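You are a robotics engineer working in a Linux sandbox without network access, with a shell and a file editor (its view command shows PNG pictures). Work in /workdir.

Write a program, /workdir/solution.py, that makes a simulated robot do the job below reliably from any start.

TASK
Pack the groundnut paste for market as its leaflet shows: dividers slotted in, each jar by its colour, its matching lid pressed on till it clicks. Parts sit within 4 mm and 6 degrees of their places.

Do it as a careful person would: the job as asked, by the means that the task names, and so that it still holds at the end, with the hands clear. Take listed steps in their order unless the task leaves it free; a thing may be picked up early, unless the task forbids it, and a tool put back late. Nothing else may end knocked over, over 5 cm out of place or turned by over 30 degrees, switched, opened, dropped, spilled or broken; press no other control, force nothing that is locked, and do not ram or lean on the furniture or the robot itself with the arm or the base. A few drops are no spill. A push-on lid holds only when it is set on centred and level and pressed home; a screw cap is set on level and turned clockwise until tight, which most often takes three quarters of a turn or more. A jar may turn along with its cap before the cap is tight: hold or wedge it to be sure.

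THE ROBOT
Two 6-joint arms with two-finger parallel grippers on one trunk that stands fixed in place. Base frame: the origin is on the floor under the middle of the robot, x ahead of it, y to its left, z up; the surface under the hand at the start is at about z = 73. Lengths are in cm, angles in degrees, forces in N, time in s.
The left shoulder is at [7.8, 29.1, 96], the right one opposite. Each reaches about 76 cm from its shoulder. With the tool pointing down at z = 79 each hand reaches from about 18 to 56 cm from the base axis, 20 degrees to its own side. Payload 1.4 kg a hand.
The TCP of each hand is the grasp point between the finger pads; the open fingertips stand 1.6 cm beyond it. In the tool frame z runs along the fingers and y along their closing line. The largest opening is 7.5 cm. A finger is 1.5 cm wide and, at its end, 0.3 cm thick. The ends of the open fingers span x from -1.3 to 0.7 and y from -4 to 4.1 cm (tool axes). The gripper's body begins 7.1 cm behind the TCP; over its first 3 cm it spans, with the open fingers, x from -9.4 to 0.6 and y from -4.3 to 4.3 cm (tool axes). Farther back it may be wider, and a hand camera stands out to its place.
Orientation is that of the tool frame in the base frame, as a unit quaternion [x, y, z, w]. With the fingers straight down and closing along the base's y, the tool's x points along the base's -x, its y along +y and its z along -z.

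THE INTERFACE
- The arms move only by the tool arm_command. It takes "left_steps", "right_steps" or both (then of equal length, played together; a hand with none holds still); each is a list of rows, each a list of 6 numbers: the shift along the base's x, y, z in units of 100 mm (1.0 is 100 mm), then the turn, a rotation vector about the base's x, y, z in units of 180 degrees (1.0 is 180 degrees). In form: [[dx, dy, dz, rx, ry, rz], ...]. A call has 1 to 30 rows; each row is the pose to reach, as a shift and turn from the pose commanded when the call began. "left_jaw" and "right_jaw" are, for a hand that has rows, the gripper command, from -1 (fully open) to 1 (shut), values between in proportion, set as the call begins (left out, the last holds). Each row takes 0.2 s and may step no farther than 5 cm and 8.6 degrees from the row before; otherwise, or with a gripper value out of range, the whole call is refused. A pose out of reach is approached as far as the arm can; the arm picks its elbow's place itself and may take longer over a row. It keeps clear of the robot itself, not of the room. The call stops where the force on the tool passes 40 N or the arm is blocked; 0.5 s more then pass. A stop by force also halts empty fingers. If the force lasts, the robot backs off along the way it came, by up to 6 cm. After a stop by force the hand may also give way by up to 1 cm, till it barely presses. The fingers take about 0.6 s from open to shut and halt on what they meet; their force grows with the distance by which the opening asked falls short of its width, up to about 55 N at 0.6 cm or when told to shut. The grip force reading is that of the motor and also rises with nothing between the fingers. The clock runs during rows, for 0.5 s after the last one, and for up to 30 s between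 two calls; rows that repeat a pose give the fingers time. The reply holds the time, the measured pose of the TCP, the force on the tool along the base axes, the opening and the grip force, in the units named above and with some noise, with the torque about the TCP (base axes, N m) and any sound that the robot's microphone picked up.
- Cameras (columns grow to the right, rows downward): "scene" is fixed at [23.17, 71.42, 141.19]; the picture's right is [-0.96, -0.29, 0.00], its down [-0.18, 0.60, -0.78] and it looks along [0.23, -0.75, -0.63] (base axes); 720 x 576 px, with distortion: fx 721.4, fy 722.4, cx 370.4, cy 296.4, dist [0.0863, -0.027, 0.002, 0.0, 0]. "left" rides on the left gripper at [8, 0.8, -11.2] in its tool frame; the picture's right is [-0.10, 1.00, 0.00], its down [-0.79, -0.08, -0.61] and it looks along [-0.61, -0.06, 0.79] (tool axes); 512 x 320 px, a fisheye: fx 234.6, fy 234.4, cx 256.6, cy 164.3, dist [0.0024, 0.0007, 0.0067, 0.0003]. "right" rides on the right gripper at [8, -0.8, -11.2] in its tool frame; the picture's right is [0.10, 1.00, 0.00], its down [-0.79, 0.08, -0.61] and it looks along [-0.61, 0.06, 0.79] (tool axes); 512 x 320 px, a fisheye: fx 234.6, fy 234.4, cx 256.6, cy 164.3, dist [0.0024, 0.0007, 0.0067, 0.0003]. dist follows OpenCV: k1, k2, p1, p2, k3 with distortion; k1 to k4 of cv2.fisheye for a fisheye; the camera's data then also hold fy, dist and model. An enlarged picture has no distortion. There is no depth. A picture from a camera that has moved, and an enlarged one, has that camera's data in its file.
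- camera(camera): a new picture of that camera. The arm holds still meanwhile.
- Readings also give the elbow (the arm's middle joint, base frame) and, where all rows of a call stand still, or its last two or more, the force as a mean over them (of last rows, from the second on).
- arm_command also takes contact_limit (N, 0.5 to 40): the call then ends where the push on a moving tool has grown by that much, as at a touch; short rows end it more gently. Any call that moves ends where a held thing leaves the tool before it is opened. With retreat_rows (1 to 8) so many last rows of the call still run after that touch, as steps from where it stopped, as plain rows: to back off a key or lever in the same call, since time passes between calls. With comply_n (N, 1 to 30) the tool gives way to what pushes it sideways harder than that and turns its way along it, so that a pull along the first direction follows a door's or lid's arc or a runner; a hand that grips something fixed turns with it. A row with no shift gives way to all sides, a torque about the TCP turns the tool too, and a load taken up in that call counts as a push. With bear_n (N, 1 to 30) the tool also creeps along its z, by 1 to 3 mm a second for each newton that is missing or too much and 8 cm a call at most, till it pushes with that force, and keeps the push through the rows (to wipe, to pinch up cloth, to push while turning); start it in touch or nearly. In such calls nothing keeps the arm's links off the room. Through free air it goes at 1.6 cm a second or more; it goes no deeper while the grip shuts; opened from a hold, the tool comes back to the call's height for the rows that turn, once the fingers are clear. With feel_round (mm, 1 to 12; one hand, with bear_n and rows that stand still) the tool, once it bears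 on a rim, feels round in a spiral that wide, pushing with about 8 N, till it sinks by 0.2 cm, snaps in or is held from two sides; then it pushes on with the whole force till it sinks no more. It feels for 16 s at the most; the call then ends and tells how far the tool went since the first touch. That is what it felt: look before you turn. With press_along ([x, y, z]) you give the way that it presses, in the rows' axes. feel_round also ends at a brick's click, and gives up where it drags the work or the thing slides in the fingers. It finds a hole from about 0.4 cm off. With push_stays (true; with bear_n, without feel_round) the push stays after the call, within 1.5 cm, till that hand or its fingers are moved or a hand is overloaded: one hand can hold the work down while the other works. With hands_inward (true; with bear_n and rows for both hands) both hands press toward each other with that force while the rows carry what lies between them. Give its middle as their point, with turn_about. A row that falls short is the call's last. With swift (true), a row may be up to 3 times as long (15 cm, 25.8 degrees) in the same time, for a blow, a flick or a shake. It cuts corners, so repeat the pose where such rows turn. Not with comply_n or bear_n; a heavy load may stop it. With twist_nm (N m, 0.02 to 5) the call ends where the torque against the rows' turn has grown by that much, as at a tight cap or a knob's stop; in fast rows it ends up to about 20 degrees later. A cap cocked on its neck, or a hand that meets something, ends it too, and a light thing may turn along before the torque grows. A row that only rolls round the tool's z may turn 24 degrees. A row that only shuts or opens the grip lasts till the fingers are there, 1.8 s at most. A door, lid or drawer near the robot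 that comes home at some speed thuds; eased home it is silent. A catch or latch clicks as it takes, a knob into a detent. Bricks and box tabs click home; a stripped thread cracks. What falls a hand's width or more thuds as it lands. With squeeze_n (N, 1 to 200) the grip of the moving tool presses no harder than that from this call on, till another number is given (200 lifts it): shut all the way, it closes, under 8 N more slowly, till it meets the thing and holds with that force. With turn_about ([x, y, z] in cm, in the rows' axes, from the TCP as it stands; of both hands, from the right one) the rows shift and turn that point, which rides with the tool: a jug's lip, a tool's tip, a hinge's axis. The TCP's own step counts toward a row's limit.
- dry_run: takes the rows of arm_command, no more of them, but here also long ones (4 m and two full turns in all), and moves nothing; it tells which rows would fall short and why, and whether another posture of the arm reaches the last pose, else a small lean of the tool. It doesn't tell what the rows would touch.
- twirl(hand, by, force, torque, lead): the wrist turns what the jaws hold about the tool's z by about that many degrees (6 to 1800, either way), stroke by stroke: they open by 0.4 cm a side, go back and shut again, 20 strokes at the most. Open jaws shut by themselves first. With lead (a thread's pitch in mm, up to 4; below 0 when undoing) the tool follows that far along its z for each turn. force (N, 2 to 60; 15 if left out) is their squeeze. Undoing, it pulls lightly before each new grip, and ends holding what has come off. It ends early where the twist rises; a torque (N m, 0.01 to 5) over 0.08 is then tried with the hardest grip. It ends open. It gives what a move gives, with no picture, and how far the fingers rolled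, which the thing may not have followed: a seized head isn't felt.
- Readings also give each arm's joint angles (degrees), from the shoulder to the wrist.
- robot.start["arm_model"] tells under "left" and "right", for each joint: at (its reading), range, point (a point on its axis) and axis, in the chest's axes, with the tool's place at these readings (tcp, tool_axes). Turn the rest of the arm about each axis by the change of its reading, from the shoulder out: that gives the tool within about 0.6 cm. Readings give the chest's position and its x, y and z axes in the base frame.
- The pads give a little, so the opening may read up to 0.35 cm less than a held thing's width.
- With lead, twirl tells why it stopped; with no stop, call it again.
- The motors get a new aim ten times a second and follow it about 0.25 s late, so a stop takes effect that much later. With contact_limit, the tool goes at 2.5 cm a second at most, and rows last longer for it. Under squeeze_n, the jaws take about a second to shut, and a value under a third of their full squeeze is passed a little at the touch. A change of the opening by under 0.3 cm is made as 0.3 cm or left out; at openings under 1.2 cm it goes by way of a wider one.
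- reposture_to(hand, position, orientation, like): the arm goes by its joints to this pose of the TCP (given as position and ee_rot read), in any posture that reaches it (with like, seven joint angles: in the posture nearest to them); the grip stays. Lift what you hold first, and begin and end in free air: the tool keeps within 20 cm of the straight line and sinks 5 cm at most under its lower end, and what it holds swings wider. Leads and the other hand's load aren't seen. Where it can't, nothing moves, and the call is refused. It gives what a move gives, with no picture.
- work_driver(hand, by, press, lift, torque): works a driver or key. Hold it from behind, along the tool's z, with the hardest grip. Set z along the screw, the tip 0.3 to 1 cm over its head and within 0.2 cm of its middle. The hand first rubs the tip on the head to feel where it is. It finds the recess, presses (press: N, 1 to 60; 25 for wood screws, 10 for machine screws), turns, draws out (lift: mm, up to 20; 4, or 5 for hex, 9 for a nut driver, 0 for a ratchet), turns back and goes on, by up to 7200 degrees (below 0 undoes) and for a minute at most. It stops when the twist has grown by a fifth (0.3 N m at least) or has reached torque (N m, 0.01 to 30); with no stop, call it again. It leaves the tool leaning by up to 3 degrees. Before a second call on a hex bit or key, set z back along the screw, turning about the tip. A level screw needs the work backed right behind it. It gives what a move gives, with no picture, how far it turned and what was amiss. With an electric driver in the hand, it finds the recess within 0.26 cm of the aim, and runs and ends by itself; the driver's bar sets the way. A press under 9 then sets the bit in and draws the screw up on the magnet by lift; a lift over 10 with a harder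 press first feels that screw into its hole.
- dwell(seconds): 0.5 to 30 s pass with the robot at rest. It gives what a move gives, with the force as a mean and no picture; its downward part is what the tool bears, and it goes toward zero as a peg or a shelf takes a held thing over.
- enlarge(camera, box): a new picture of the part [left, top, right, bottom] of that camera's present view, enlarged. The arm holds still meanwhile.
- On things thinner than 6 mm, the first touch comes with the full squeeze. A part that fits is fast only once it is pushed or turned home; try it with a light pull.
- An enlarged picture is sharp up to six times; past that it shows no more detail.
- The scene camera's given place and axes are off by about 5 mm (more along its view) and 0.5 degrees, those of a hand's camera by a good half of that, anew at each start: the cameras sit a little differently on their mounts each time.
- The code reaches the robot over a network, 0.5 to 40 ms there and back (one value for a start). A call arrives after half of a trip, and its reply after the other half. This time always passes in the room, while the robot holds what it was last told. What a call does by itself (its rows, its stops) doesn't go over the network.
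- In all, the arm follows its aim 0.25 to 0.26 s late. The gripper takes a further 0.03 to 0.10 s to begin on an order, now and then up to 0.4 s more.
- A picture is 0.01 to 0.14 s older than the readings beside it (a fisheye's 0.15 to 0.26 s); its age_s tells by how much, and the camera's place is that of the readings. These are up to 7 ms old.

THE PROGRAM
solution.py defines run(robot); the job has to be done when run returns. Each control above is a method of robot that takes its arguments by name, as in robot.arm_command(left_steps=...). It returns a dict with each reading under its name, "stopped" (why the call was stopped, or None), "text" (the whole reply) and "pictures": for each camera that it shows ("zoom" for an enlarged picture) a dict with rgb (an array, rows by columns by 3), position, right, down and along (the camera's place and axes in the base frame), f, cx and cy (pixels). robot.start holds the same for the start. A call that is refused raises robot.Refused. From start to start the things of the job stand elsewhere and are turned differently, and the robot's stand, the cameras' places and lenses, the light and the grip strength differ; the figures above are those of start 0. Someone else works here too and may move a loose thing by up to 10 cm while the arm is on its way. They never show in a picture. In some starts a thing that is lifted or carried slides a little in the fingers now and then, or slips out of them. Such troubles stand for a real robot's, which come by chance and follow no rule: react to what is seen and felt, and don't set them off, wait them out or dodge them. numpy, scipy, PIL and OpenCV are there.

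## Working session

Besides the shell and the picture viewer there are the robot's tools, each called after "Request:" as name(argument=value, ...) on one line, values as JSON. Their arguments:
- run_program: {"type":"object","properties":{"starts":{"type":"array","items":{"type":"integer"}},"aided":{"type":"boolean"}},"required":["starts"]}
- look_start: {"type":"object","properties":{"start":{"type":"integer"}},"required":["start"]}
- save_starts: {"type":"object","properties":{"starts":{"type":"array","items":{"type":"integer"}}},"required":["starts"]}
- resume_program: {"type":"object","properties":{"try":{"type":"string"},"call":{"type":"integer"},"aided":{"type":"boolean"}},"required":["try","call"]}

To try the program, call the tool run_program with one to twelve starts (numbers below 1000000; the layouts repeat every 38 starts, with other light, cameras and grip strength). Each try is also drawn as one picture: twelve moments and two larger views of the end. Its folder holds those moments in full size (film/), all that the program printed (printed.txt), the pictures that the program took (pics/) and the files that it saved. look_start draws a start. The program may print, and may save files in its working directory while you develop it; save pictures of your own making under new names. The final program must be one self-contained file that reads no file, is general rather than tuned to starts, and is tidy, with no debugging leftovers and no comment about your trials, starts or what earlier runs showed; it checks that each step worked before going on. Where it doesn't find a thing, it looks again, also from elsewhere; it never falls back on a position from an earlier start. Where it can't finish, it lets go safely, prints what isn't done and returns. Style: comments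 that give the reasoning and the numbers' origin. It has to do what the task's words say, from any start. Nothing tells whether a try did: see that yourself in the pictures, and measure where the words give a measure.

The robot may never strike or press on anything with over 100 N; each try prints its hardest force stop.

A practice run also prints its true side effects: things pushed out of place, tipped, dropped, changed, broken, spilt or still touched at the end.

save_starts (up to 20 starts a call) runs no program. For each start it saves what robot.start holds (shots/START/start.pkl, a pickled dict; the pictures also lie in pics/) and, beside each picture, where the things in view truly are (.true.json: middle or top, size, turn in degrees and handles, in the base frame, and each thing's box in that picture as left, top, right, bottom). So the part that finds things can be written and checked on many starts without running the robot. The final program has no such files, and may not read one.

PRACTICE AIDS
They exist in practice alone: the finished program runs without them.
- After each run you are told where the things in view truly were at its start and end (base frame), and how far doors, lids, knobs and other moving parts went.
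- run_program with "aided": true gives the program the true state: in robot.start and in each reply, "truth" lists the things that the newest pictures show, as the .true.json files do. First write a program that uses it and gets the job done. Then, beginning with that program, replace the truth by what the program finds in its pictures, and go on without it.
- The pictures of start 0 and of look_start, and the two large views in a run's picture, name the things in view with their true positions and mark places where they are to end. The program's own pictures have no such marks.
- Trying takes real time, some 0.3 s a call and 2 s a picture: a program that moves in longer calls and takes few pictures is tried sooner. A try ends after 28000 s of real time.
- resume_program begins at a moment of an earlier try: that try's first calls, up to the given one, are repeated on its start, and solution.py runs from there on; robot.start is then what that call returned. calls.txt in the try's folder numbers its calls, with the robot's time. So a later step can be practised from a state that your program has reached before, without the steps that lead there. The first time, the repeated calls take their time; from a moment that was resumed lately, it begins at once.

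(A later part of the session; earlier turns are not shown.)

View /tmp/m.png

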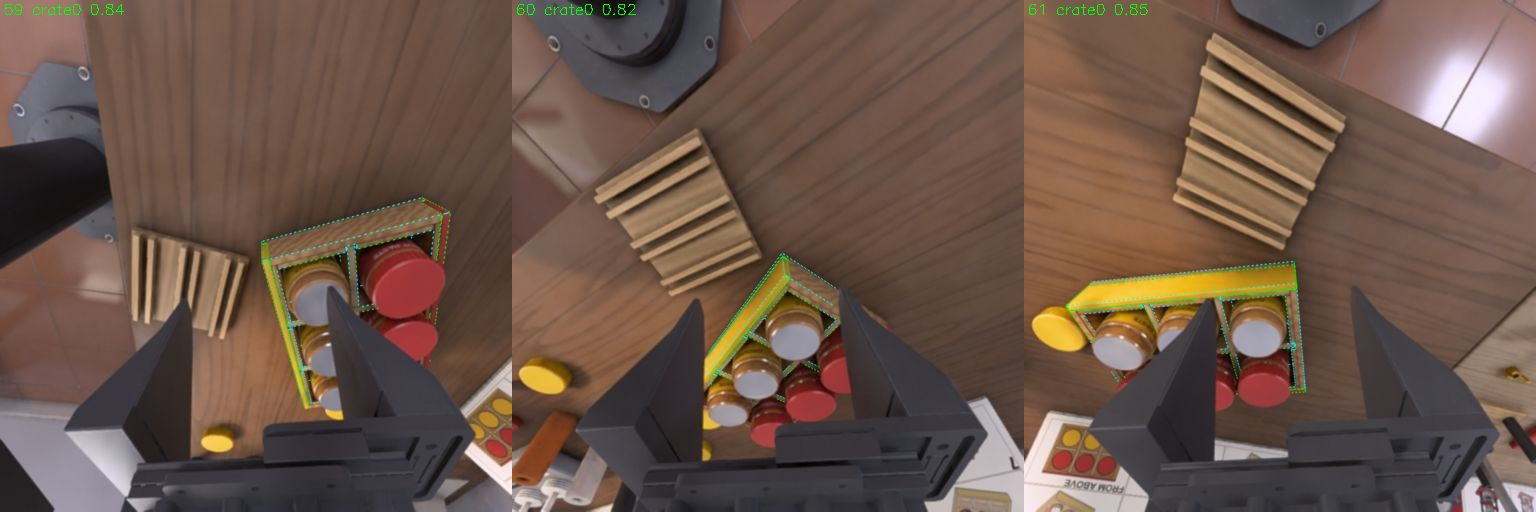

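```bash
cd /workdir/dev; wc -l src/*; cat src/70_survey.py
```

```text
    33 src/00_head.py
   214 src/10_geom.py
   138 src/20_shapes.py
   264 src/30_vision.py
   118 src/35_search.py
   256 src/40_arm.py
   197 src/50_world.py
   208 src/60_plan.py
   297 src/70_survey.py
   502 src/80_skills.py
   353 src/85_fetch.py
    97 src/87_upset.py
   184 src/90_job.py
  2861 total


# ---------------------------------------------------------------------------
# Getting about, and surveying the bench
# ---------------------------------------------------------------------------

# A lidded jar in the crate stands 7.5 cm high, and a plain move may sag by 1 cm.
CRUISE = TABLE + 9.2
# Things of the neighbouring benches stand up to 21 cm high.
ALOFT = TABLE + 28
# High places to look from, each for either arm: how far before the crate, how far
# from it toward the arm's own side, and the lean.
LOOKOUTS = ((24, 12, -8), (4, 16, 8), (13, 3, 0))
MORE_LOOKOUTS = ((14, 24, 0), (24, 0, -15), (0, 5, 15))
# The same from where a lost thing was last seen.
NEAR_LOOKOUTS = ((8, 0, 0), (0, 9, 12), (0, -9, 12))
COLOURS = ("red", "yellow")


def lowest(arm, tool):
    """The height of the lowest point of a hand and its load; over the robot's slab the hand counts as lower."""
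    points, radii = hand_points(arm.opening)
    x, _, z = apply(tool, points).T - radii
    low = (z - (x < SLAB_X + 1) * (SLAB_Z + 1 - CRUISE)).min()
    if arm.held:
        low = min(low, apply(tool @ arm.grip, arm.held.hull[0].corners)[:, 2].min())
    return low


def travel(arm, goal, **options):
    """Up, over everything in a straight line, and down to the goal."""
    start, poses = arm.aim, []
    joints = inverse(arm.side, start), inverse(arm.side, goal)
    for t in np.linspace(0, 1, 13):
        # The wrist turns as its joints would, so it never passes their limits.
        R = forward(arm.side, joints[0] + t * (joints[1] - joints[0]))[:3, :3]
        T = pose(between(start, goal, t)[:3, 3], R)
        # Between a high and a low place, most of the way is gone high.
        T[2, 3] = min(start[2, 3] + 4 * t * max(0, goal[2, 3] - start[2, 3]),
                      max(start[2, 3], goal[2, 3]), goal[2, 3] + 4 * (1 - t) * max(0, start[2, 3] - goal[2, 3]))
        poses.append(raised(T, max(0, CRUISE - lowest(arm, T))))
    arm.glide(poses + [goal], **options)


def within_reach(arm, goal):
    """A pose to look from, drawn back toward the shoulder as far as the arm needs."""
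    while arm.slack(goal) < 6 and norm((goal[:3, 3] - shoulder(arm.side))[:2]) > 35:
        goal = shifted(goal, unit((shoulder(arm.side) - goal[:3, 3]) * [1, 1, 0]))
    return goal


def park(arm):
    """To the side and high, out of the other arm's way and mostly out of the scene camera's."""
    goal = pose((26, 38 * arm.side, ALOFT), DOWN)
    if gap(arm.aim, goal)[0] > 3:
        travel(arm, goal)


def call_up(bench, arm):
    """Only one arm works at a time."""
    for other in bench.arms:
        if other is not arm:
            park(other)


def lookouts(bench, arms, spots, thing=None):
    """Views of the bench from one high place after another, round the crate or another thing."""
    for arm, (x, y, tilt) in itertools.product(arms, spots):
        call_up(bench, arm)
        middle = (thing or bench.crate).T[:3, 3] if bench.crate else (50, 0)
        travel(arm, within_reach(arm, pose((max(21, middle[0] - x), middle[1] + y * arm.side, ALOFT), attitude(0, tilt))))
        yield arm.look(wide=True)


def search_views(bench, first):
    """Ever more views for a search: from this arm, the other, further places, and the scene camera."""
    arms = sorted(bench.arms, key=lambda arm: arm is not first)
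    yield from lookouts(bench, arms, LOOKOUTS)
    yield from lookouts(bench, arms, MORE_LOOKOUTS)
    park(arms[1])
    yield View(bench.robot.camera(camera="scene")["pictures"]["scene"])


def aligned(bench, views):
    """An arm's errors change with its posture, so each view is turned until the crate shows where it is mapped."""
    for view in views:
        fit = Fit([view], [(thing.T, thing.solids) for thing in bench.family(bench.crate)], [], view.T[:3, 3], spread(2.0, 0.4))
        yield Overview(view.carried(fit.motion, []) if fit.score > 0.45 and fit.count > 100 else view)


def spot_crate(bench, views):
    """Finds the crate by pictures whose camera may yet be some degrees off."""
    crate, best = bench.crate or Thing("crate", flat(0, 0, TABLE)), (0.55, None)
    packed = [thing for thing in bench.packed() if not thing.missing]
    for overview in map(Overview, views):
        for T in [crate.T] * (crate is bench.crate) + [T for _, T in overview.propose([crate] + packed)[:2]]:
            inside = [(T @ inv(crate.T) @ thing.T, thing.solids) for thing in packed]
            fit = Fit([overview.view], [(T, CRATE)] + inside, [], T[:3, 3] + RIM * UP, spread([2.0, 2.0, 3.0], 1.5))
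            note("spot crate", fit)
            if fit.count > 100 and fit.score > best[0]:
                best = fit.score, fit.motion @ T
        if best[0] > 0.66:
            break
    if best[1] is None:
        raise Trouble("the crate is not to be seen")
    if not bench.crate:
        bench.crate = crate
        bench.things.append(crate)
    bench.put_crate(upright(best[1]))
    bench.loosen_crate(2.5, 4.0)


def overhead(bench, arm, thing, swing=0, tilt=10):
    """A picture from so close above a thing that the crate would just fit in."""
    call_up(bench, arm)
    middle = upright(thing.T)[:3, 3]
    heading = bearing(middle - shoulder(arm.side)) + swing
    goal = within_reach(arm, pose(middle + 15 * UP - (4 + tilt / 3) * toward(heading), attitude(heading, tilt)))
    travel(arm, goal)
    arm.ease(goal, fade=10)
    return arm.look()


def nearest_arm(bench, thing):
    """The arm to look at a thing with; a hand that holds something can't let the other one by."""
    return min(bench.arms, key=lambda arm: (not arm.held, norm(thing.T[:3, 3] - shoulder(arm.side))))


def crate_views(bench):
    """Three views into the crate, each placed by the crate as it shows there."""
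    arm, views, seen = nearest_arm(bench, bench.crate), [], []
    for swing in (-50, 0, 50):
        views.append(overhead(bench, arm, bench.crate, swing, 0))
        bench.sight_crate(views[-1], arm)
        seen.append(bench.crate.T)
    return [view.carried(T @ inv(bench.crate.T), []) for view, T in zip(views, seen)]


def inspect(bench, things):
    """Measures how these things stand in the crate."""
    views = crate_views(bench)
    for thing in things:
        if thing.kind in LENGTH:
            # Its slots let it do no more than stand too high, at one end or both.
            axes = np.kron(np.eye(2), thing.T[:3, :3])
            fit, _ = best_fit(views, [(thing.T, thing.solids)], bench.bodies(thing), thing.T[:3, 3],
                              [axes @ spread([0, 10 * lift, 0], [0.06, 0.06, lift]) for lift in (0.05, 0.3, 0.8)], 0.55)
            note(str(thing), fit)
            if fit.score < 0.3:
                raise Lost(thing)
            thing.T = fit.motion @ thing.T
        elif thing.kind == "jar":
            bench.sight(views, thing, 0.2, lean=0.3, lift=0.05)
        elif thing.kind == "capped":
            # Only the lid's rim is sharp enough for this, and its height is known.
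            place = bench.crate.T @ thing.seat
            fit = Fit(views, [(place, thing.solids[-1:])], bench.bodies(thing) + [(place, thing.solids[:-1])],
                      place[:3, 3], spread(0, [0.25, 0.25, 0.02]))
            note("lid of " + str(thing), fit)
            if fit.score < 0.2:
                raise Lost(thing)
            thing.T = fit.motion @ place
    note("inspect", bench)


def calibrate(bench, arm):
    """Looks at the crate from three sides, which tells the arm's joint offsets and its camera's mount."""
    for _ in range(3):
        views = [overhead(bench, arm, bench.crate, swing, tilt) for swing, tilt in ((0, 10), (-50, 25), (50, 5))]
        arm.find_mount(views)
        try:
            for view in views:
                bench.sight_crate(view, arm)
            note("calibrated", arm, bench)
            return
        except Lost:
            spot_crate(bench, search_views(bench, arm))
    raise Lost(bench.crate)


def rack_load(rack):
    """The three dividers as they stand in a full rack."""
    return [Thing(kind, rack.T @ flat(0, y, RACK_FLOOR), carrier=rack)
            for kind, y in (("long", RACK_PITCH), ("short", 0), ("short", -RACK_PITCH))]


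def sightings(bench, overview, family):
    """Where a view shows the first of these things, with the others in it: (evidence, pose)."""
    thing, found = family[0], []
    for likeness, T in overview.propose(family):
        foot = T[:3, 3] + 1.5 * UP
        sight_line = foot + np.outer(np.arange(12), unit(overview.view.T[:3, 3] - foot))
        if thing.kind == "leaflet":
            return [(likeness, T)]
        # What seems to stand in or behind another thing is its label, or a drawing on the leaflet.
        if distance(sight_line, bench.things).min() > 0.5:
            fit = Fit([overview.view], [(T @ inv(thing.T) @ member.T, member.solids) for member in family],
                      bench.bodies(), foot, spread([1, 1, 0 if thing.kind in ROUND else 3], 0.6))
            note("find " + str(thing), fit)
            T = flat(*(fit.motion @ T)[:2, 3], T[2, 3], yaw_of(fit.motion @ T))
            # Chance likenesses score up to about 0.45, and true ones about 0.7.
            if fit.score > 0.42 and fit.count > 15 and all(gap(T, other)[0] > 4 for _, other in found):
                found.append((likeness * min(1, (fit.score - 0.4) / 0.25), T))
    return found


def locate(bench, models, count, known, more):
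    """The `count` best attested places of things like these families, as (kind, pose).

    It takes all known views, and as many more as it needs.
    """
    def weight(place):
        # Chance likenesses rarely show twice; each place begins with an empty entry.
        lone, blanks = len(place) == 2 and bool(models[0][0].colour), sum(gap(T, place[0][2])[0] < 4 for T in bench.blanks)
        return sum(evidence ** 2 for evidence, _, _ in place) * 0.45 ** (lone + blanks)

    def near(T, places):
        return [place for place in places if norm((place[0][2] - T)[:2, 3]) < (4.5 if models[0][0].colour else 10)]

    places, chosen = [[] for _ in models], []
    for number, overview in enumerate(itertools.chain(known, more), 1):
        for family, own in zip(models, places):
            for evidence, T in sightings(bench, overview, family):
                if not near(T, own):
                    own.append([(0, None, T)])
                place = near(T, own)[0]
                place.append((evidence, family[0].kind, T))
                place.sort(key=lambda sighting: -sighting[0])
        chosen = []
        for place in sorted(sum(places, []), key=weight, reverse=True):
            if not near(place[0][2], chosen):
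                chosen.append(place)
        note("places", models[0][0], [(round(weight(p), 2), p[0][1][0] + str(len(p) - 1), p[0][2][:2, 3]) for p in chosen])
        if number >= len(known) and len(chosen) >= count and weight(chosen[count - 1]) > 0.5:
            break
    if len(chosen) < count:
        raise Trouble(f"a {models[0][0]} is not to be seen")
    return [place[0][1:] for place in chosen[:count]]


def survey(bench):
    """Makes the map: first the crate, by which the arms are calibrated, then all the rest."""
    right = bench.arms[1]
    at_start = [View(bench.robot.start["pictures"][name]) for name in ("left", "right", "scene")]
    spot_crate(bench, itertools.chain(at_start, search_views(bench, right)))
    known = []
    for arm in bench.arms[::-1]:
        calibrate(bench, arm)
        known += lookouts(bench, [arm], LOOKOUTS)
    known = list(aligned(bench, known))

    def more(views=aligned(bench, lookouts(bench, bench.arms, MORE_LOOKOUTS))):
        for overview in views:
            known.append(overview)
            yield overview

    for kind, colour in [("leaflet", None), ("rack", None)] + list(itertools.product(("jar", "lid"), COLOURS)):
        model = Thing(kind, flat(0, 0, TABLE), colour)
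        family = [model] + (rack_load(model) if kind == "rack" else [])
        # The leaflet's foot is too far for the hands' low cameras to place it well.
        views = ([Overview(at_start[-1])], itertools.chain(known, more())) if kind == "leaflet" else (list(known), more())
        for _, T in locate(bench, [family], 3 if kind in ROUND else 1, *views):
            thing = Thing(kind, T, colour)
            bench.things += [thing] + (rack_load(thing) if kind == "rack" else [])
    bench.home = upright(bench.crate.T)
    bench.zone = np.array([thing.T[:2, 3] for thing in bench.things if thing.kind != "leaflet"])
    note("map", bench)


def find_again(bench, thing):
    """A thing has been moved or dropped. Those like it can't be told from it, so all are sought."""
    arm = nearest_arm(bench, thing)
    if thing is bench.crate:
        spot_crate(bench, search_views(bench, arm))
        bench.sight_crate(overhead(bench, arm, thing), arm)
        return
    if thing.carrier is bench.crate or (not thing.carrier and norm((thing.T - bench.crate.T)[:2, 3]) < CRATE_X):
        with contextlib.suppress(Lost):
            bench.sight(crate_views(bench), thing, 0.6, lean=3, lift=1.5)
            thing.carrier = bench.crate
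            return
        thing.carrier = thing.seat = None
    thing = thing.carrier or thing
    if thing.kind in LENGTH:
        raise Trouble(f"the {thing} has fallen out of its slots")
    sought, models = bench.loose(thing.kind, thing.colour), [bench.family(thing)]
    if thing.kind in ("jar", *UPSET):
        # A dropped jar may stand on either end, or lie on the table or on the crate's rim.
        sought = [jar for kind in ("jar", *UPSET) for jar in bench.loose(kind, thing.colour)]
        models = [[Thing(kind, flat(0, 0, TABLE + z), thing.colour)]
                  for kind, z in (("jar", 0), ("inverted", 0), ("fallen", 0), ("fallen", RIM))]
    with bench.only([other for other in bench.things if other not in sought and other.carrier not in sought]):
        views = aligned(bench, itertools.chain(lookouts(bench, [arm], NEAR_LOOKOUTS, thing), search_views(bench, arm)))
        places = locate(bench, models, len(sought), list(itertools.islice(views, len(NEAR_LOOKOUTS))), views)
    for other, (kind, T) in zip(sought, places):
        bench.move(other, T)
        other.become(kind, T)
```

```bash
cd /workdir/dev; cat src/90_job.py
```

```text
# ---------------------------------------------------------------------------
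# The job
# ---------------------------------------------------------------------------

# The task allows 4 mm, and the views from above are good to 1 mm, at worst to 2 mm.
# A jar that keeps coming to rest off its middle is allowed a little more each time.
WELL_CENTRED, PER_FIX = 0.21, 0.025


def choose(bench, things, seats):
    """Pairs things with seats so that all carries are easy, and gives the one to begin with: (thing, hold, seat)."""
    kind = things[0].kind
    leaves = [best_holds(bench, things[0], bench.crate.T @ seat, LEAVE[kind]) for seat in seats]
    takes = {thing: best_holds(bench, thing, thing.T, opening_for(thing)) for thing in things}
    # The near ones may be what is in the way of the far ones.
    things = [thing for thing in things if takes[thing]]
    if not things:
        raise Trouble(f"a {next(iter(takes))} is out of reach")
    if not all(leaves):
        raise Trouble(f"the place of a {things[0]} is out of reach")
    costs = np.array([[cheapest(takes[thing], holds)[0] for holds in leaves] for thing in things])
    detours = np.add.outer([easiest(takes[thing]).cost for thing in things], [easiest(holds).cost for holds in leaves])
    detours += RELAY_COST + 0.8 if kind in ROUND else 100
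    pairs = zip(*linear_sum_assignment(np.minimum(costs, detours)))
    # The far seats come first, as the hand would otherwise have to reach over full ones.
    i, j = max(pairs, key=lambda pair: (bench.crate.T @ seats[pair[1]])[0, 3] + easiest(leaves[pair[1]]).cost)
    thing = things[i]
    hold = route(bench, thing, takes[thing], leaves[j])[0]
    note("PLAN", thing, thing.T[:2, 3], seats[j][:2, 3], hold.arm.name, hold.tilt, hold.along, round(hold.heading), costs[i, j].round(1))
    return thing, hold, seats[j]


def deliver(bench, arm, seats):
    """Brings the held thing to one of these seats, or to the table if another hold would do much better."""
    thing, key = arm.held, arm.hold.key
    leaves = [best_holds(bench, thing, bench.crate.T @ seat, LEAVE[thing.kind]) for seat in seats]
    seat, holds = min(zip(seats, leaves), key=lambda pair: pair[1][key].cost if key in pair[1] else np.inf)
    _, hold, spot = route(bench, thing, {key: arm.hold}, holds)
    if spot is not None:
        note("RELAY", spot[:2, 3])
        return set_down(bench, hold, spot)
    if thing.kind == "lid":
        return cap(Setting(bench, hold, seat, min(bench.all("jar"), key=lambda jar: gap(jar.seat, seat)[0])))
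    return (stand_in if thing.kind in ROUND else slot_in)(Setting(bench, hold, seat))


def check_dividers(bench, kind):
    """Checks from above that the dividers of this kind are down at both ends."""
    inspect(bench, bench.all(kind))
    for thing in bench.all(kind):
        high = misfit(thing, bench.crate.T @ thing.seat)[:, 2].max()
        note("CHECK", thing, misfit(thing, bench.crate.T @ thing.seat).ravel())
        if high > 0.45:
            thing.seat = None
            raise Trouble(f"the {thing} stands {high:.1f} cm too high")
        thing.T = bench.crate.T @ thing.seat
    return True


def straighten(bench):
    """Checks the jars from above, and sets right those that are amiss. Tells whether all were right."""
    jars, amiss = [thing for thing in bench.packed() if thing.kind in ROUND], []
    inspect(bench, jars)
    for thing in jars:
        off = misfit(thing, bench.crate.T @ thing.seat)[0]
        if thing.kind == "jar" and (off[2] > 0.5 or norm(off[:2]) > 0.9):
            thing.seat = None
            raise Trouble(f"a {thing} is not down in its cell")
        # Pressing a lid on shakes the other jars about, so they are centred once all have theirs.
        if thing.kind == "capped" and not bench.all("lid") and norm(off[:2]) > WELL_CENTRED + PER_FIX * thing.fixes:
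            amiss.append(thing)
    for thing in amiss:
        thing.fixes += 1
        holds = best_holds(bench, thing, thing.T, TAKE[thing.kind])
        if not holds:
            raise Trouble(f"the {thing} is out of reach")
        hold = easiest(holds)
        note("PLAN", "fix", thing.T[:2, 3], thing.seat[:2, 3], hold.arm.name, hold.tilt, hold.along, round(hold.heading), hold.cost)
        grip(bench, thing, hold)
        centre(Setting(bench, hold.arm.hold, thing.seat))
    return not amiss


def advance(bench, kind, colour, seats):
    """Does the next thing that a step needs. Tells whether the step is done and checked."""
    arm, seats = next((arm for arm in bench.arms if arm.held), None), bench.open_seats(kind, seats)
    upset = [thing for thing in bench.things if thing.kind in UPSET]
    if arm and arm.held.kind == "capped":
        stand_in(Setting(bench, arm.hold, arm.held.seat))
    elif arm and (arm.held.kind, arm.held.colour) == (kind, colour):
        if kind in ROUND or not fetch_far_crate(bench):
            deliver(bench, arm, seats)
    elif arm:
        (turn_over if arm.held.kind in UPSET else put_aside)(bench, arm)
    elif any(set_right(bench, jar) for jar in upset) or push_back(bench):
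        pass
    elif not seats and kind in LENGTH:
        return check_dividers(bench, kind)
    elif not seats:
        return straighten(bench)
    elif upset and not bench.loose(kind, colour):
        raise Lost(upset[0], f"the {upset[0]} can't be stood up where it lies")
    elif not (fetch_far_thing(bench) if kind in ROUND else shift_rack(bench) or fetch_far_crate(bench)):
        thing, hold, seat = choose(bench, bench.loose(kind, colour), seats)
        take(bench, thing, hold)
        deliver(bench, hold.arm, [seat])
    return False


def recover(bench, trouble):
    """Gets the hands clear again, and brings the map up to date."""
    if isinstance(trouble, Lost):
        trouble.thing.missing = True
        bench.blanks.append(trouble.thing.T)
    for arm in bench.arms:
        if arm.held and not holds(arm, arm.held.kind):
            arm.held.T, arm.held.missing, arm.held = arm.tool @ arm.grip, True, None
        if arm.held and isinstance(trouble, Jammed):
            arm.held.carrier = bench.crate
            let_go(arm, LEAVE[arm.held.kind])
        if lowest(arm, arm.tool) < CRUISE:
            if not arm.held:
                arm.jaws(min(FULL_OPENING, arm.opening + 1.2))
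            points, radii = hand_points(arm.opening)
            outward = np.clip(2 - berth(apply(arm.tool, points), radii), 0, 2)
            arm.ease(shifted(arm.tool, (outward, 0, CRUISE - lowest(arm, arm.tool))), pace=0.6, fade=4, free=False)
        if not arm.held:
            arm.jaws(FULL_OPENING)
        elif arm.held.kind in LOOSE:
            bench.sight_held(arm.look(), arm)
            if isinstance(trouble, Awkward):
                put_aside(bench, arm)
    bench.loosen_crate(0.5, 2.0)
    for thing in bench.things:
        if thing.missing:
            find_again(bench, thing)
            thing.missing = False


def pack(bench, kind, colour, seats):
    """One step of the leaflet. Each trouble is reported, and the step goes on from what is then seen."""
    trouble = None
    for _ in range(12):
        try:
            if trouble:
                recover(bench, trouble)
            if any(advance(bench, kind, colour, seats) for _ in range(16)):
                return
            break
        except Trouble as new:
            print(f"Trouble: {new}.")
            note("trouble", new)
            trouble = new
    raise Trouble(f"the step of the {Thing(kind, None, colour)}s")


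def free_hand(bench, arm):
    """What a hand still holds is stood on a free spot, or else on what lies right under it."""
    with contextlib.suppress(Trouble):
        if arm.held.kind in LOOSE:
            put_aside(bench, arm)
        else:
            arm.glide([raised(arm.tool, TABLE - lowest(arm, arm.tool))], pace=0.4, contact_limit=8)
    if arm.held:
        let_go(arm, LEAVE[arm.held.kind])


def run(robot):
    bench, left = Bench(robot), list(STEPS)
    try:
        survey(bench)
        while left:
            pack(bench, *left[0])
            del left[0]
        print("The crate is packed.")
    except Trouble as trouble:
        print(f"Gave up on {trouble}. Not done:", ", ".join(f"{Thing(kind, None, colour)}s" for kind, colour, _ in left))
    for arm in sorted(bench.arms, key=lambda arm: not arm.held):
        with contextlib.suppress(Trouble):
            if arm.held:
                free_hand(bench, arm)
            park(arm)
```

```bash
cd /workdir/dev; cat src/00_head.py src/20_shapes.py src/50_world.py
```

```text
"""Pack a market crate of groundnut paste as its leaflet shows.

The order is the leaflet's: the long divider, the two short ones, the red jars
along the red wall, the yellow jars along the yellow wall, the red lids, the
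yellow lids.

The slots leave 1 mm of play, while the hands truly lie up to 1 cm and 6 degrees
from their readings. So the program works by sight, fitting models of the things
to the pictures of the hands' own cameras:

1. The crate is seen from several sides, which tells each arm's errors; views from
   higher up then give a map of the rest.
2. What stands too far is brought near: the crate and the rack are slid by less
   than the 5 cm that the task allows, and jars and lids are drawn or carried in.
3. Each part is taken and set down by eye, with the part and its place in one
   picture. Each lid is then pressed with the fingertips until it is heard to snap.
4. Each step ends with a check from above, and what sits off its place is set right.
   A crate that has crept too far during the work is pushed back.

A thing that is not where it was is sought again, and a dropped jar is stood up.
Lengths are in cm and angles in degrees.
"""
import contextlib
import copy
import functools
import itertools

import cv2
import numpy as np
from scipy.optimize import linear_sum_assignment
from scipy.spatial import ConvexHull
from scipy.spatial.transform import Rotation


# ---------------------------------------------------------------------------
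# The things of the job. Their sizes were measured in enlarged pictures.
# ---------------------------------------------------------------------------

TABLE = 73.0
# The crate: x runs along it, y toward its red wall, z up from the table.
CRATE_X, CRATE_Y, RIM = 10.7, 7.4, 4.6
WALL, LINER, FLOOR, SLOT = 0.6, 0.5, 0.8, 0.8
CROSS_X = 3.3           # the short dividers' slots lie this far from the middle
CELL_X, CELL_Y = 6.6, 3.3
# Dividers: x runs along them, z up from their lower edge.
LONG, SHORT, BOARD, BOARD_H = 20.0, 13.4, 0.6, 3.6
LENGTH = {"long": LONG, "short": SHORT}
RACK_PITCH, RACK_FLOOR = 4.2, 0.8
JAR_R, JAR_H, NECK_R, FOIL_R, SHOULDER, LABEL = 2.7, 6.2, 2.35, 2.17, 4.95, (1.3, 4.55)
LID_R, LID_H = 2.7, 1.6
# A fallen jar: x runs toward its mouth, z up from what it lies on. This is the jar's own frame in that one.
LYING = pose((-JAR_H / 2, 0, JAR_R), turn(1, 90))
ON_ITS_HEAD = pose((0, 0, JAR_H), turn(1, 180))
LID_SEAT = 5.0          # a lid that is home has its lower edge at the jar's shoulder
# The leaflet is an A3 sheet that leans back by 30 degrees; x runs away from the robot.
LEAFLET_Y, LEAFLET_BACK, LEAFLET_H = 21.0, 15.0, 26.0
# The arms stand on a slab; dry runs gave its front and its top, and how wide a berth a shoulder needs.
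SLAB_X, SLAB_Z, SHOULDER_R = 16.7, 84.7, 7.0

# Each stuff's colour as log(R/G) and log(G/B): these hardly change with the
# light, and only the difference between two stuffs is ever used. "gloss" is the
# top of a yellow lid, which the lamp's reflection makes paler.
STUFFS = {
    "table": (0.28, 0.10), "wood": (0.30, 0.35), "pale": (0.20, 0.30), "red": (1.15, -0.15),
    "yellow": (0.25, 1.45), "gloss": (0.2, 1.1), "paste": (0.48, 0.75), "foil": (0.0, -0.15), "dark": (0.0, -0.15),
    "paper": (0.0, -0.1), "hidden": (0.0, 0.0),
}
STUFF_ID = {name: i for i, name in enumerate(STUFFS)}
CHROMA = np.array(list(STUFFS.values()))


def crate_shape():
    x, y, zs = CRATE_X - WALL, CRATE_Y - WALL, (FLOOR, RIM)
    parts = [box((-CRATE_X, CRATE_X), (-CRATE_Y, CRATE_Y), (0, FLOOR), "wood", 0.05)]
    for s, paint in ((1, "red"), (-1, "yellow")):
        parts.append(box((-CRATE_X, CRATE_X), (s * y, s * CRATE_Y), zs, paint, 0.05))
        parts.append(box((s * x, s * CRATE_X), (-y, y), zs, "wood", 0.05))
        for xs in ((-x, -CROSS_X - SLOT / 2), (-CROSS_X + SLOT / 2, CROSS_X - SLOT / 2), (CROSS_X + SLOT / 2, x)):
            parts.append(box(xs, (s * (y - LINER), s * y), zs, "wood", 0.1))
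        for ys in ((LINER - y, -SLOT / 2), (SLOT / 2, y - LINER)):
            parts.append(box((s * (x - LINER), s * x), ys, zs, "wood", 0.1))
    return parts


def divider_shape(length, stuff="pale"):
    """The long one is notched twice from above, a short one once from below."""
    ys, half, end = (-BOARD / 2, BOARD / 2), BOARD_H / 2, length / 2
    notches, whole, cut, side = ((-CROSS_X, CROSS_X), (0, half), (half, BOARD_H), 1) if length == LONG else \
        ((0,), (half, BOARD_H), (0, half), -1)
    stops = [-end] + [x + s * SLOT / 2 for x in notches for s in (-1, 1)] + [end]
    teeth = [box(xs, ys, cut, stuff, seam=-side) for xs in zip(stops[::2], stops[1::2])]
    return [box((-end, end), ys, whole, stuff, seam=side)] + teeth


def jar_shape(colour):
    return [Drum(JAR_R, (0, LABEL[0]), "paste", bevel=(0.15, 0)), Drum(JAR_R, LABEL, colour),
            Drum(JAR_R, (LABEL[1], SHOULDER), "paste", bevel=(0, 0.2)),
            Drum(NECK_R, (SHOULDER, JAR_H - 0.01), "paste", bevel=(0, 0.2)),
            Drum(FOIL_R, (JAR_H - 0.01, JAR_H), "paste", "foil")]


def lid_shape(colour):
    return [Drum(LID_R, (0, LID_H), colour, "gloss" if colour == "yellow" else colour, bevel=(0.05, 0.1))]


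def capped_shape(colour):
    return jar_shape(colour)[:3] + [Drum(LID_R, (LID_SEAT, LID_SEAT + LID_H), colour, bevel=(0.05, 0.1))]


def rack_shape():
    rails = [box((-5, 5), (k * RACK_PITCH + s * 0.4, k * RACK_PITCH + s * 0.9), (RACK_FLOOR, 1.8), "table")
             for k in (-1, 0, 1) for s in (-1, 1)]
    return [box((-5, 5), (-5.5, 5.5), (0, RACK_FLOOR), "table")] + rails


CRATE = crate_shape()
SLAB_MASK = box((0, SLAB_X + 0.6), (-60, 60), (TABLE, SLAB_Z), "hidden")
LEAFLET = [Block([(x, s * LEAFLET_Y, z) for x, z in ((0, 0), (LEAFLET_BACK, 0), (LEAFLET_BACK, LEAFLET_H))
                  for s in (-1, 1)], "paper")]
SHAPES = {"crate": lambda _: CRATE, "leaflet": lambda _: LEAFLET, "rack": lambda _: rack_shape(),
          "long": lambda _: divider_shape(LONG), "short": lambda _: divider_shape(SHORT),
          "jar": jar_shape, "lid": lid_shape, "capped": capped_shape,
          # The foil of a lying jar mirrors the brown table.
          "fallen": lambda colour: [Placed(LYING, solid) for solid in jar_shape(colour)[:4]],
          "inverted": lambda colour: [Placed(ON_ITS_HEAD, solid) for solid in jar_shape(colour)[:4]],
          # Only for planning: a piece of the crate's wall, and the room that all jars will take up.
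          "wall": lambda _: [], "load": lambda _: []}
ROUND = ("jar", "lid", "capped", "inverted")
UPSET = ("fallen", "inverted")
LOOSE = ("jar", "lid")      # what may be stood on the table on its way
# Plainer solids, for keeping clear of things.
HULLS = {
    "crate": [box((-CRATE_X, CRATE_X), (-CRATE_Y, CRATE_Y), (0, FLOOR), "wood")]
    + [box((-CRATE_X, CRATE_X), (s * CRATE_Y, s * (CRATE_Y - WALL - LINER)), (0, RIM), "wood") for s in (-1, 1)]
    + [box((s * CRATE_X, s * (CRATE_X - WALL - LINER)), (-CRATE_Y, CRATE_Y), (0, RIM), "wood") for s in (-1, 1)],
    "leaflet": LEAFLET,
    "rack": [box((-5, 5), (-5.5, 5.5), (0, 1.8), "wood")],
    "long": [box((-LONG / 2, LONG / 2), (-BOARD / 2, BOARD / 2), (0, BOARD_H), "pale")],
    "short": [box((-SHORT / 2, SHORT / 2), (-BOARD / 2, BOARD / 2), (0, BOARD_H), "pale")],
    "jar": [Drum(JAR_R, (0, JAR_H), "paste")],
    "fallen": [Placed(LYING, Drum(JAR_R, (0, JAR_H), "paste"))],
    "inverted": [Drum(JAR_R, (0, JAR_H), "paste")],
    "lid": [Drum(LID_R, (0, LID_H), "paste")],
    "capped": [Drum(JAR_R, (0, LID_SEAT + LID_H), "paste")],
    "wall": [box((-1, 1), (-0.5, 0.5), (0, RIM), "wood")],
    "load": [box((-CELL_X - JAR_R, CELL_X + JAR_R), (-CELL_Y - JAR_R, CELL_Y + JAR_R), (0, FLOOR + LID_SEAT + LID_H), "paste")],
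}


def finger_shape(side, stuff, grow=0.0):
    """A finger in tool axes with its pad on the plane y = 0, as a tip and a root.

    Each level gives z, the far end of the finger along x, and its thickness. A mask
    is grown all round, except for the gap through which a divider's far end shows.
    """
    levels = [(1.55, -0.4, 0.25, -1), (-1.3, -3.1, 0.8, 0), (-5.3, -8.0, 2.4, 2.7), (-6.4, -9.2, 2.4, 2.7)]
    rings = [[(x, side * y, z + (grow if z > 0 else 0)) for x in (0.65 + grow, back - grow) for y in (inner * grow, thick + grow)]
             for z, back, thick, inner in levels]
    return [Block(rings[0] + rings[1], stuff), Block(rings[1] + rings[2] + rings[3], stuff)]


PINCH = (0.0, 0.0, 0.8)     # where the pads meet what they hold
FINGERS = {side: finger_shape(side, "dark") for side in (-1, 1)}
FINGER_MASKS = {side: finger_shape(side, "hidden", 0.15) for side in (-1, 1)}
PALM_MASK = [box((-9.4, 0.9), (-6.4, 6.4), (-25, -6.0), "hidden")]


def hand_mask(tool, opening):
    """The bodies by which a hand hides things from its own camera."""
    return [(tool, PALM_MASK)] + [(tool @ pose((0, s * opening / 2, 0)), FINGER_MASKS[s]) for s in (-1, 1)]



# ---------------------------------------------------------------------------
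# The map of the bench, and the arms' errors
# ---------------------------------------------------------------------------

# The leaflet's steps: what goes in, and its seats in the crate's frame.
STEPS = [("long", None, [flat(0, 0, FLOOR)]), ("short", None, [flat(x, 0, FLOOR, 90) for x in (-CROSS_X, CROSS_X)])] + [
    (kind, colour, [flat(x, y, z) for x in (-CELL_X, 0, CELL_X)])
    for kind, z in (("jar", FLOOR), ("lid", FLOOR + LID_SEAT)) for colour, y in (("red", CELL_Y), ("yellow", -CELL_Y))]


class Thing:
    def __init__(self, kind, T, colour=None, carrier=None):
        self.colour = colour
        self.become(kind, T)
        self.carrier = carrier      # the rack or the crate that it stands in
        self.seat = None            # the place in the crate's frame that it has been packed into
        self.missing = False        # whether it has to be sought again
        self.fixes = 0              # how often its place has been corrected

    def become(self, kind, T):
        self.kind, self.T, self.solids, self.hull = kind, T, SHAPES[kind](self.colour), HULLS[kind]
        self.height = max(solid.corners[:, 2].max() for solid in self.hull)

    def __str__(self):
        names = {"long": "long divider", "short": "short divider", "capped": "jar with its lid",
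                 "fallen": "jar on its side", "inverted": "jar on its head"}
        return f"{self.colour or ''} {names.get(self.kind, self.kind)}".strip()


def upright(T):
    """The nearest pose that stands on the table."""
    return flat(*T[:2, 3], TABLE, yaw_of(T))


class Bench:
    """Knows where things are, and learns the arms' errors from every sight of the crate.

    A Kalman filter holds the joint offsets of both arms and the crate's x, y and yaw.
    """

    def __init__(self, robot):
        self.robot = robot
        self.arms = [Arm(robot, "left"), Arm(robot, "right")]
        self.state = np.zeros(15)
        self.cov = np.diag(np.square([1.0, 1.5, 1.5, 3.0, 2.0, 3.5] * 2 + [0.0] * 3))
        for i, arm in enumerate(self.arms):
            arm.offsets = self.state[6 * i:6 * i + 6]
        self.crate, self.things = None, []
        self.home = None                # where the crate stood at first
        self.zone = np.zeros((0, 2))    # where the job's things stood at first
        self.failures = []              # the tool poses of grasps that went wrong
        self.blanks = []                # the places at which a thing was looked for in vain

    def all(self, kind, colour=None):
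        return [thing for thing in self.things if thing.kind == kind and colour in (None, thing.colour)]

    def loose(self, kind, colour=None):
        return [thing for thing in self.all(kind, colour) if thing.seat is None]

    def packed(self):
        return [thing for thing in self.things if thing.seat is not None and thing.carrier]

    def open_seats(self, kind, seats):
        taken = [thing.seat for thing in self.packed() if thing.kind == kind]
        taken += [thing.seat @ pose(LID_SEAT * UP) for thing in self.all("capped") if kind == "lid"]
        return [seat for seat in seats if all(gap(seat, other)[0] > 1 for other in taken)]

    def failed(self, tool, points):
        """How often a try has gone wrong with these points of the hand within 5 cm of where they would be now."""
        return sum(norm(apply(other, points) - apply(tool, points), axis=1).max() < 5 for other in self.failures)

    def family(self, thing):
        """A thing and all that stands in it."""
        return [thing] + [other for other in self.things if other.carrier is thing]

    def bodies(self, *but):
        return [(thing.T, thing.solids) for thing in self.things if thing not in but] + [(np.eye(4), [SLAB_MASK])]

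    def move(self, thing, T):
        motion = T @ inv(thing.T)
        for member in self.family(thing):
            member.T = motion @ member.T

    @contextlib.contextmanager
    def imagine(self, thing, T):
        """Has a thing stand elsewhere on the map for a while."""
        before = thing.T
        self.move(thing, T)
        try:
            yield
        finally:
            self.move(thing, before)

    @contextlib.contextmanager
    def only(self, things):
        """Has the map hold just these things for a while."""
        before, self.things = self.things, things
        try:
            yield
        finally:
            self.things = before

    def put_crate(self, T):
        self.move(self.crate, T)
        self.state[12:] = T[0, 3], T[1, 3], yaw_of(T)

    def loosen_crate(self, shift, angle):
        """The crate may have moved by so much."""
        self.cov[12:, 12:] += np.diag(np.square([shift, shift, angle]))

    def sight_crate(self, view, arm, hiding=()):
        """Fits the crate, updates the filter and the view, and leaves the crate as this view shows it."""
        arm.place(view)
        self.move(self.crate, flat(*self.state[12:14], TABLE, self.state[14]))
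        pivot, first, q = self.crate.T[:3, 3] + RIM * UP, 6 * self.arms.index(arm), view.joints + arm.offsets
        # The twist by which each number of the state would move the crate in the view.
        H = np.zeros((6, 15))
        H[[3, 4, 2], [12, 13, 14]] = 1
        for j, e in enumerate(np.eye(6)):
            M = forward(arm.side, q + 0.01 * e) @ inv(forward(arm.side, q))
            H[:, first + j] = -np.r_[rotvec(M[:3, :3]), apply(M, pivot) - pivot] / 0.01
        # Three cases: the joints' usual play, which no offset explains; more play; a crate that has moved.
        covs, roots = [], []
        for play, shift, angle in ((0.15, 0.05, 0.1), (0.45, 0.2, 0.5), (0.2, 2.0, 6.0)):
            covs.append(self.cov + np.diag(np.square([0.0] * 12 + [shift, shift, angle])))
            roots.append(np.linalg.cholesky(H @ covs[-1] @ H.T + np.diag(np.square([2.5 * play] * 3 + [play] * 3))))
        # Jars hide most of the walls from a low camera, but not the dividers, which sit to within 1 mm.
        frame = [self.crate] + [thing for thing in self.packed() if thing.kind not in ROUND]
        others = self.bodies(*frame) + list(hiding)
        fit, case = best_fit([view], [(thing.T, thing.solids) for thing in frame], others, pivot, roots, 0.62)
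        note(f"crate{case}", fit)
        # Shifted by a whole cell the crate still scores up to 0.6, so a big change needs a clear fit.
        # A flat view of a full crate shows few edges, which can only confirm that it has stayed.
        if fit.score < (0.43, 0.52, 0.62)[case] or fit.count < (12 if case == 0 and fit.score > 0.5 else 25):
            raise Lost(self.crate)
        seen = inv(view.T) @ fit.motion @ self.crate.T
        gain = covs[case] @ H.T @ inv(roots[case]).T
        self.state += gain @ fit.z
        self.cov = covs[case] - gain @ (np.eye(6) - fit.cov) @ gain.T
        # The offsets change a little with posture and load.
        self.cov[first:first + 6, first:first + 6] += np.eye(6) * 0.05 ** 2
        arm.place(view)
        self.move(self.crate, view.T @ seen)

    def sight(self, views, thing, shift, lean=0.4, lift=0.15):
        """Finds a standing thing again that is known to within about `shift`."""
        family, yaw = self.family(thing), 0 if thing.kind in ROUND else 3
        spreads = [spread([lean, lean, yaw * size], [size, size, lift + size / 5]) for size in (shift, 2 * shift + 0.2)]
        fit, wide = best_fit(views, [(member.T, member.solids) for member in family], self.bodies(*family),
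                             thing.T[:3, 3] + UP, spreads, 0.62)
        note(str(thing), fit)
        # A jar's brown edges hardly show on the table, and in the crate half of them lie in the dark.
        least = 0.2 if thing.seat is not None else 0.3 if thing.kind in ("jar", *UPSET) else 0.45
        # A wide search may settle on a neighbour, so it has to do better, and must not end at a twin's place.
        found = fit.motion @ thing.T
        nearest = min([thing] + self.all(thing.kind, thing.colour), key=lambda twin: gap(twin.T, found)[0])
        if fit.score < least + 0.12 * wide * (shift > 0.5) or fit.count < 12 or nearest is not thing:
            raise Lost(thing)
        self.move(thing, found)

    def sight_held(self, view, arm):
        """Follows how the held thing sits in the fingers. Gives how well this view shows it there."""
        if arm.held.kind not in LENGTH:
            return fit_grip(arm, [view.carried(arm.tool, self.bodies(arm.held))], [SNUG, (0.5, 5)])
        # A divider is seen edge on, and edges behind it can pass for its ends. So only small
        # changes are sought, and they have to show before three backgrounds.
        arm.views = arm.views[-2:] + [view.carried(arm.tool, [])]
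        fit_grip(arm, arm.views, [SNUG])
        return grip_fit(arm, arm.views[-1:], *SNUG).score


# How far a thing usually slides and turns in the fingers from one look to the next.
SNUG = (0.08, 1.0)


def grip_fit(arm, views, slide, pitch):
    """Fits the held thing to views in the tool's frame.

    It can slide along the pads and turn about the pinch; the pads keep it from leaning toward either of them.
    """
    thing, across, up = arm.held, np.array([0.0, 1.0, 0.0]), arm.grip[:3, 2]
    # A divider may be lighter or darker than what lies behind it, so its colour is left open.
    solids, swing = (divider_shape(LENGTH[thing.kind], "table"), 0.2) if thing.kind in LENGTH else (thing.solids, 0)
    axes = np.kron(np.eye(2), np.c_[np.cross(across, up), across, up])
    return Fit(views, [(arm.grip, solids)], [], np.array(PINCH), axes @ spread([0, pitch, swing], [slide, 0.06, slide]))


def fit_grip(arm, views, plays):
    """Takes over the narrowest of these fits, unless a wider one is clearly better. Gives its score."""
    fits = [grip_fit(arm, views, *play) for play in plays]
    fit = max(fits, key=lambda fit: fit.score - 0.04 * fits.index(fit))
    note("held " + str(arm.held), fit, fits)
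    arm.grip = fit.motion @ arm.grip
    arm.held.T = arm.tool @ arm.grip
    return fit.score
```

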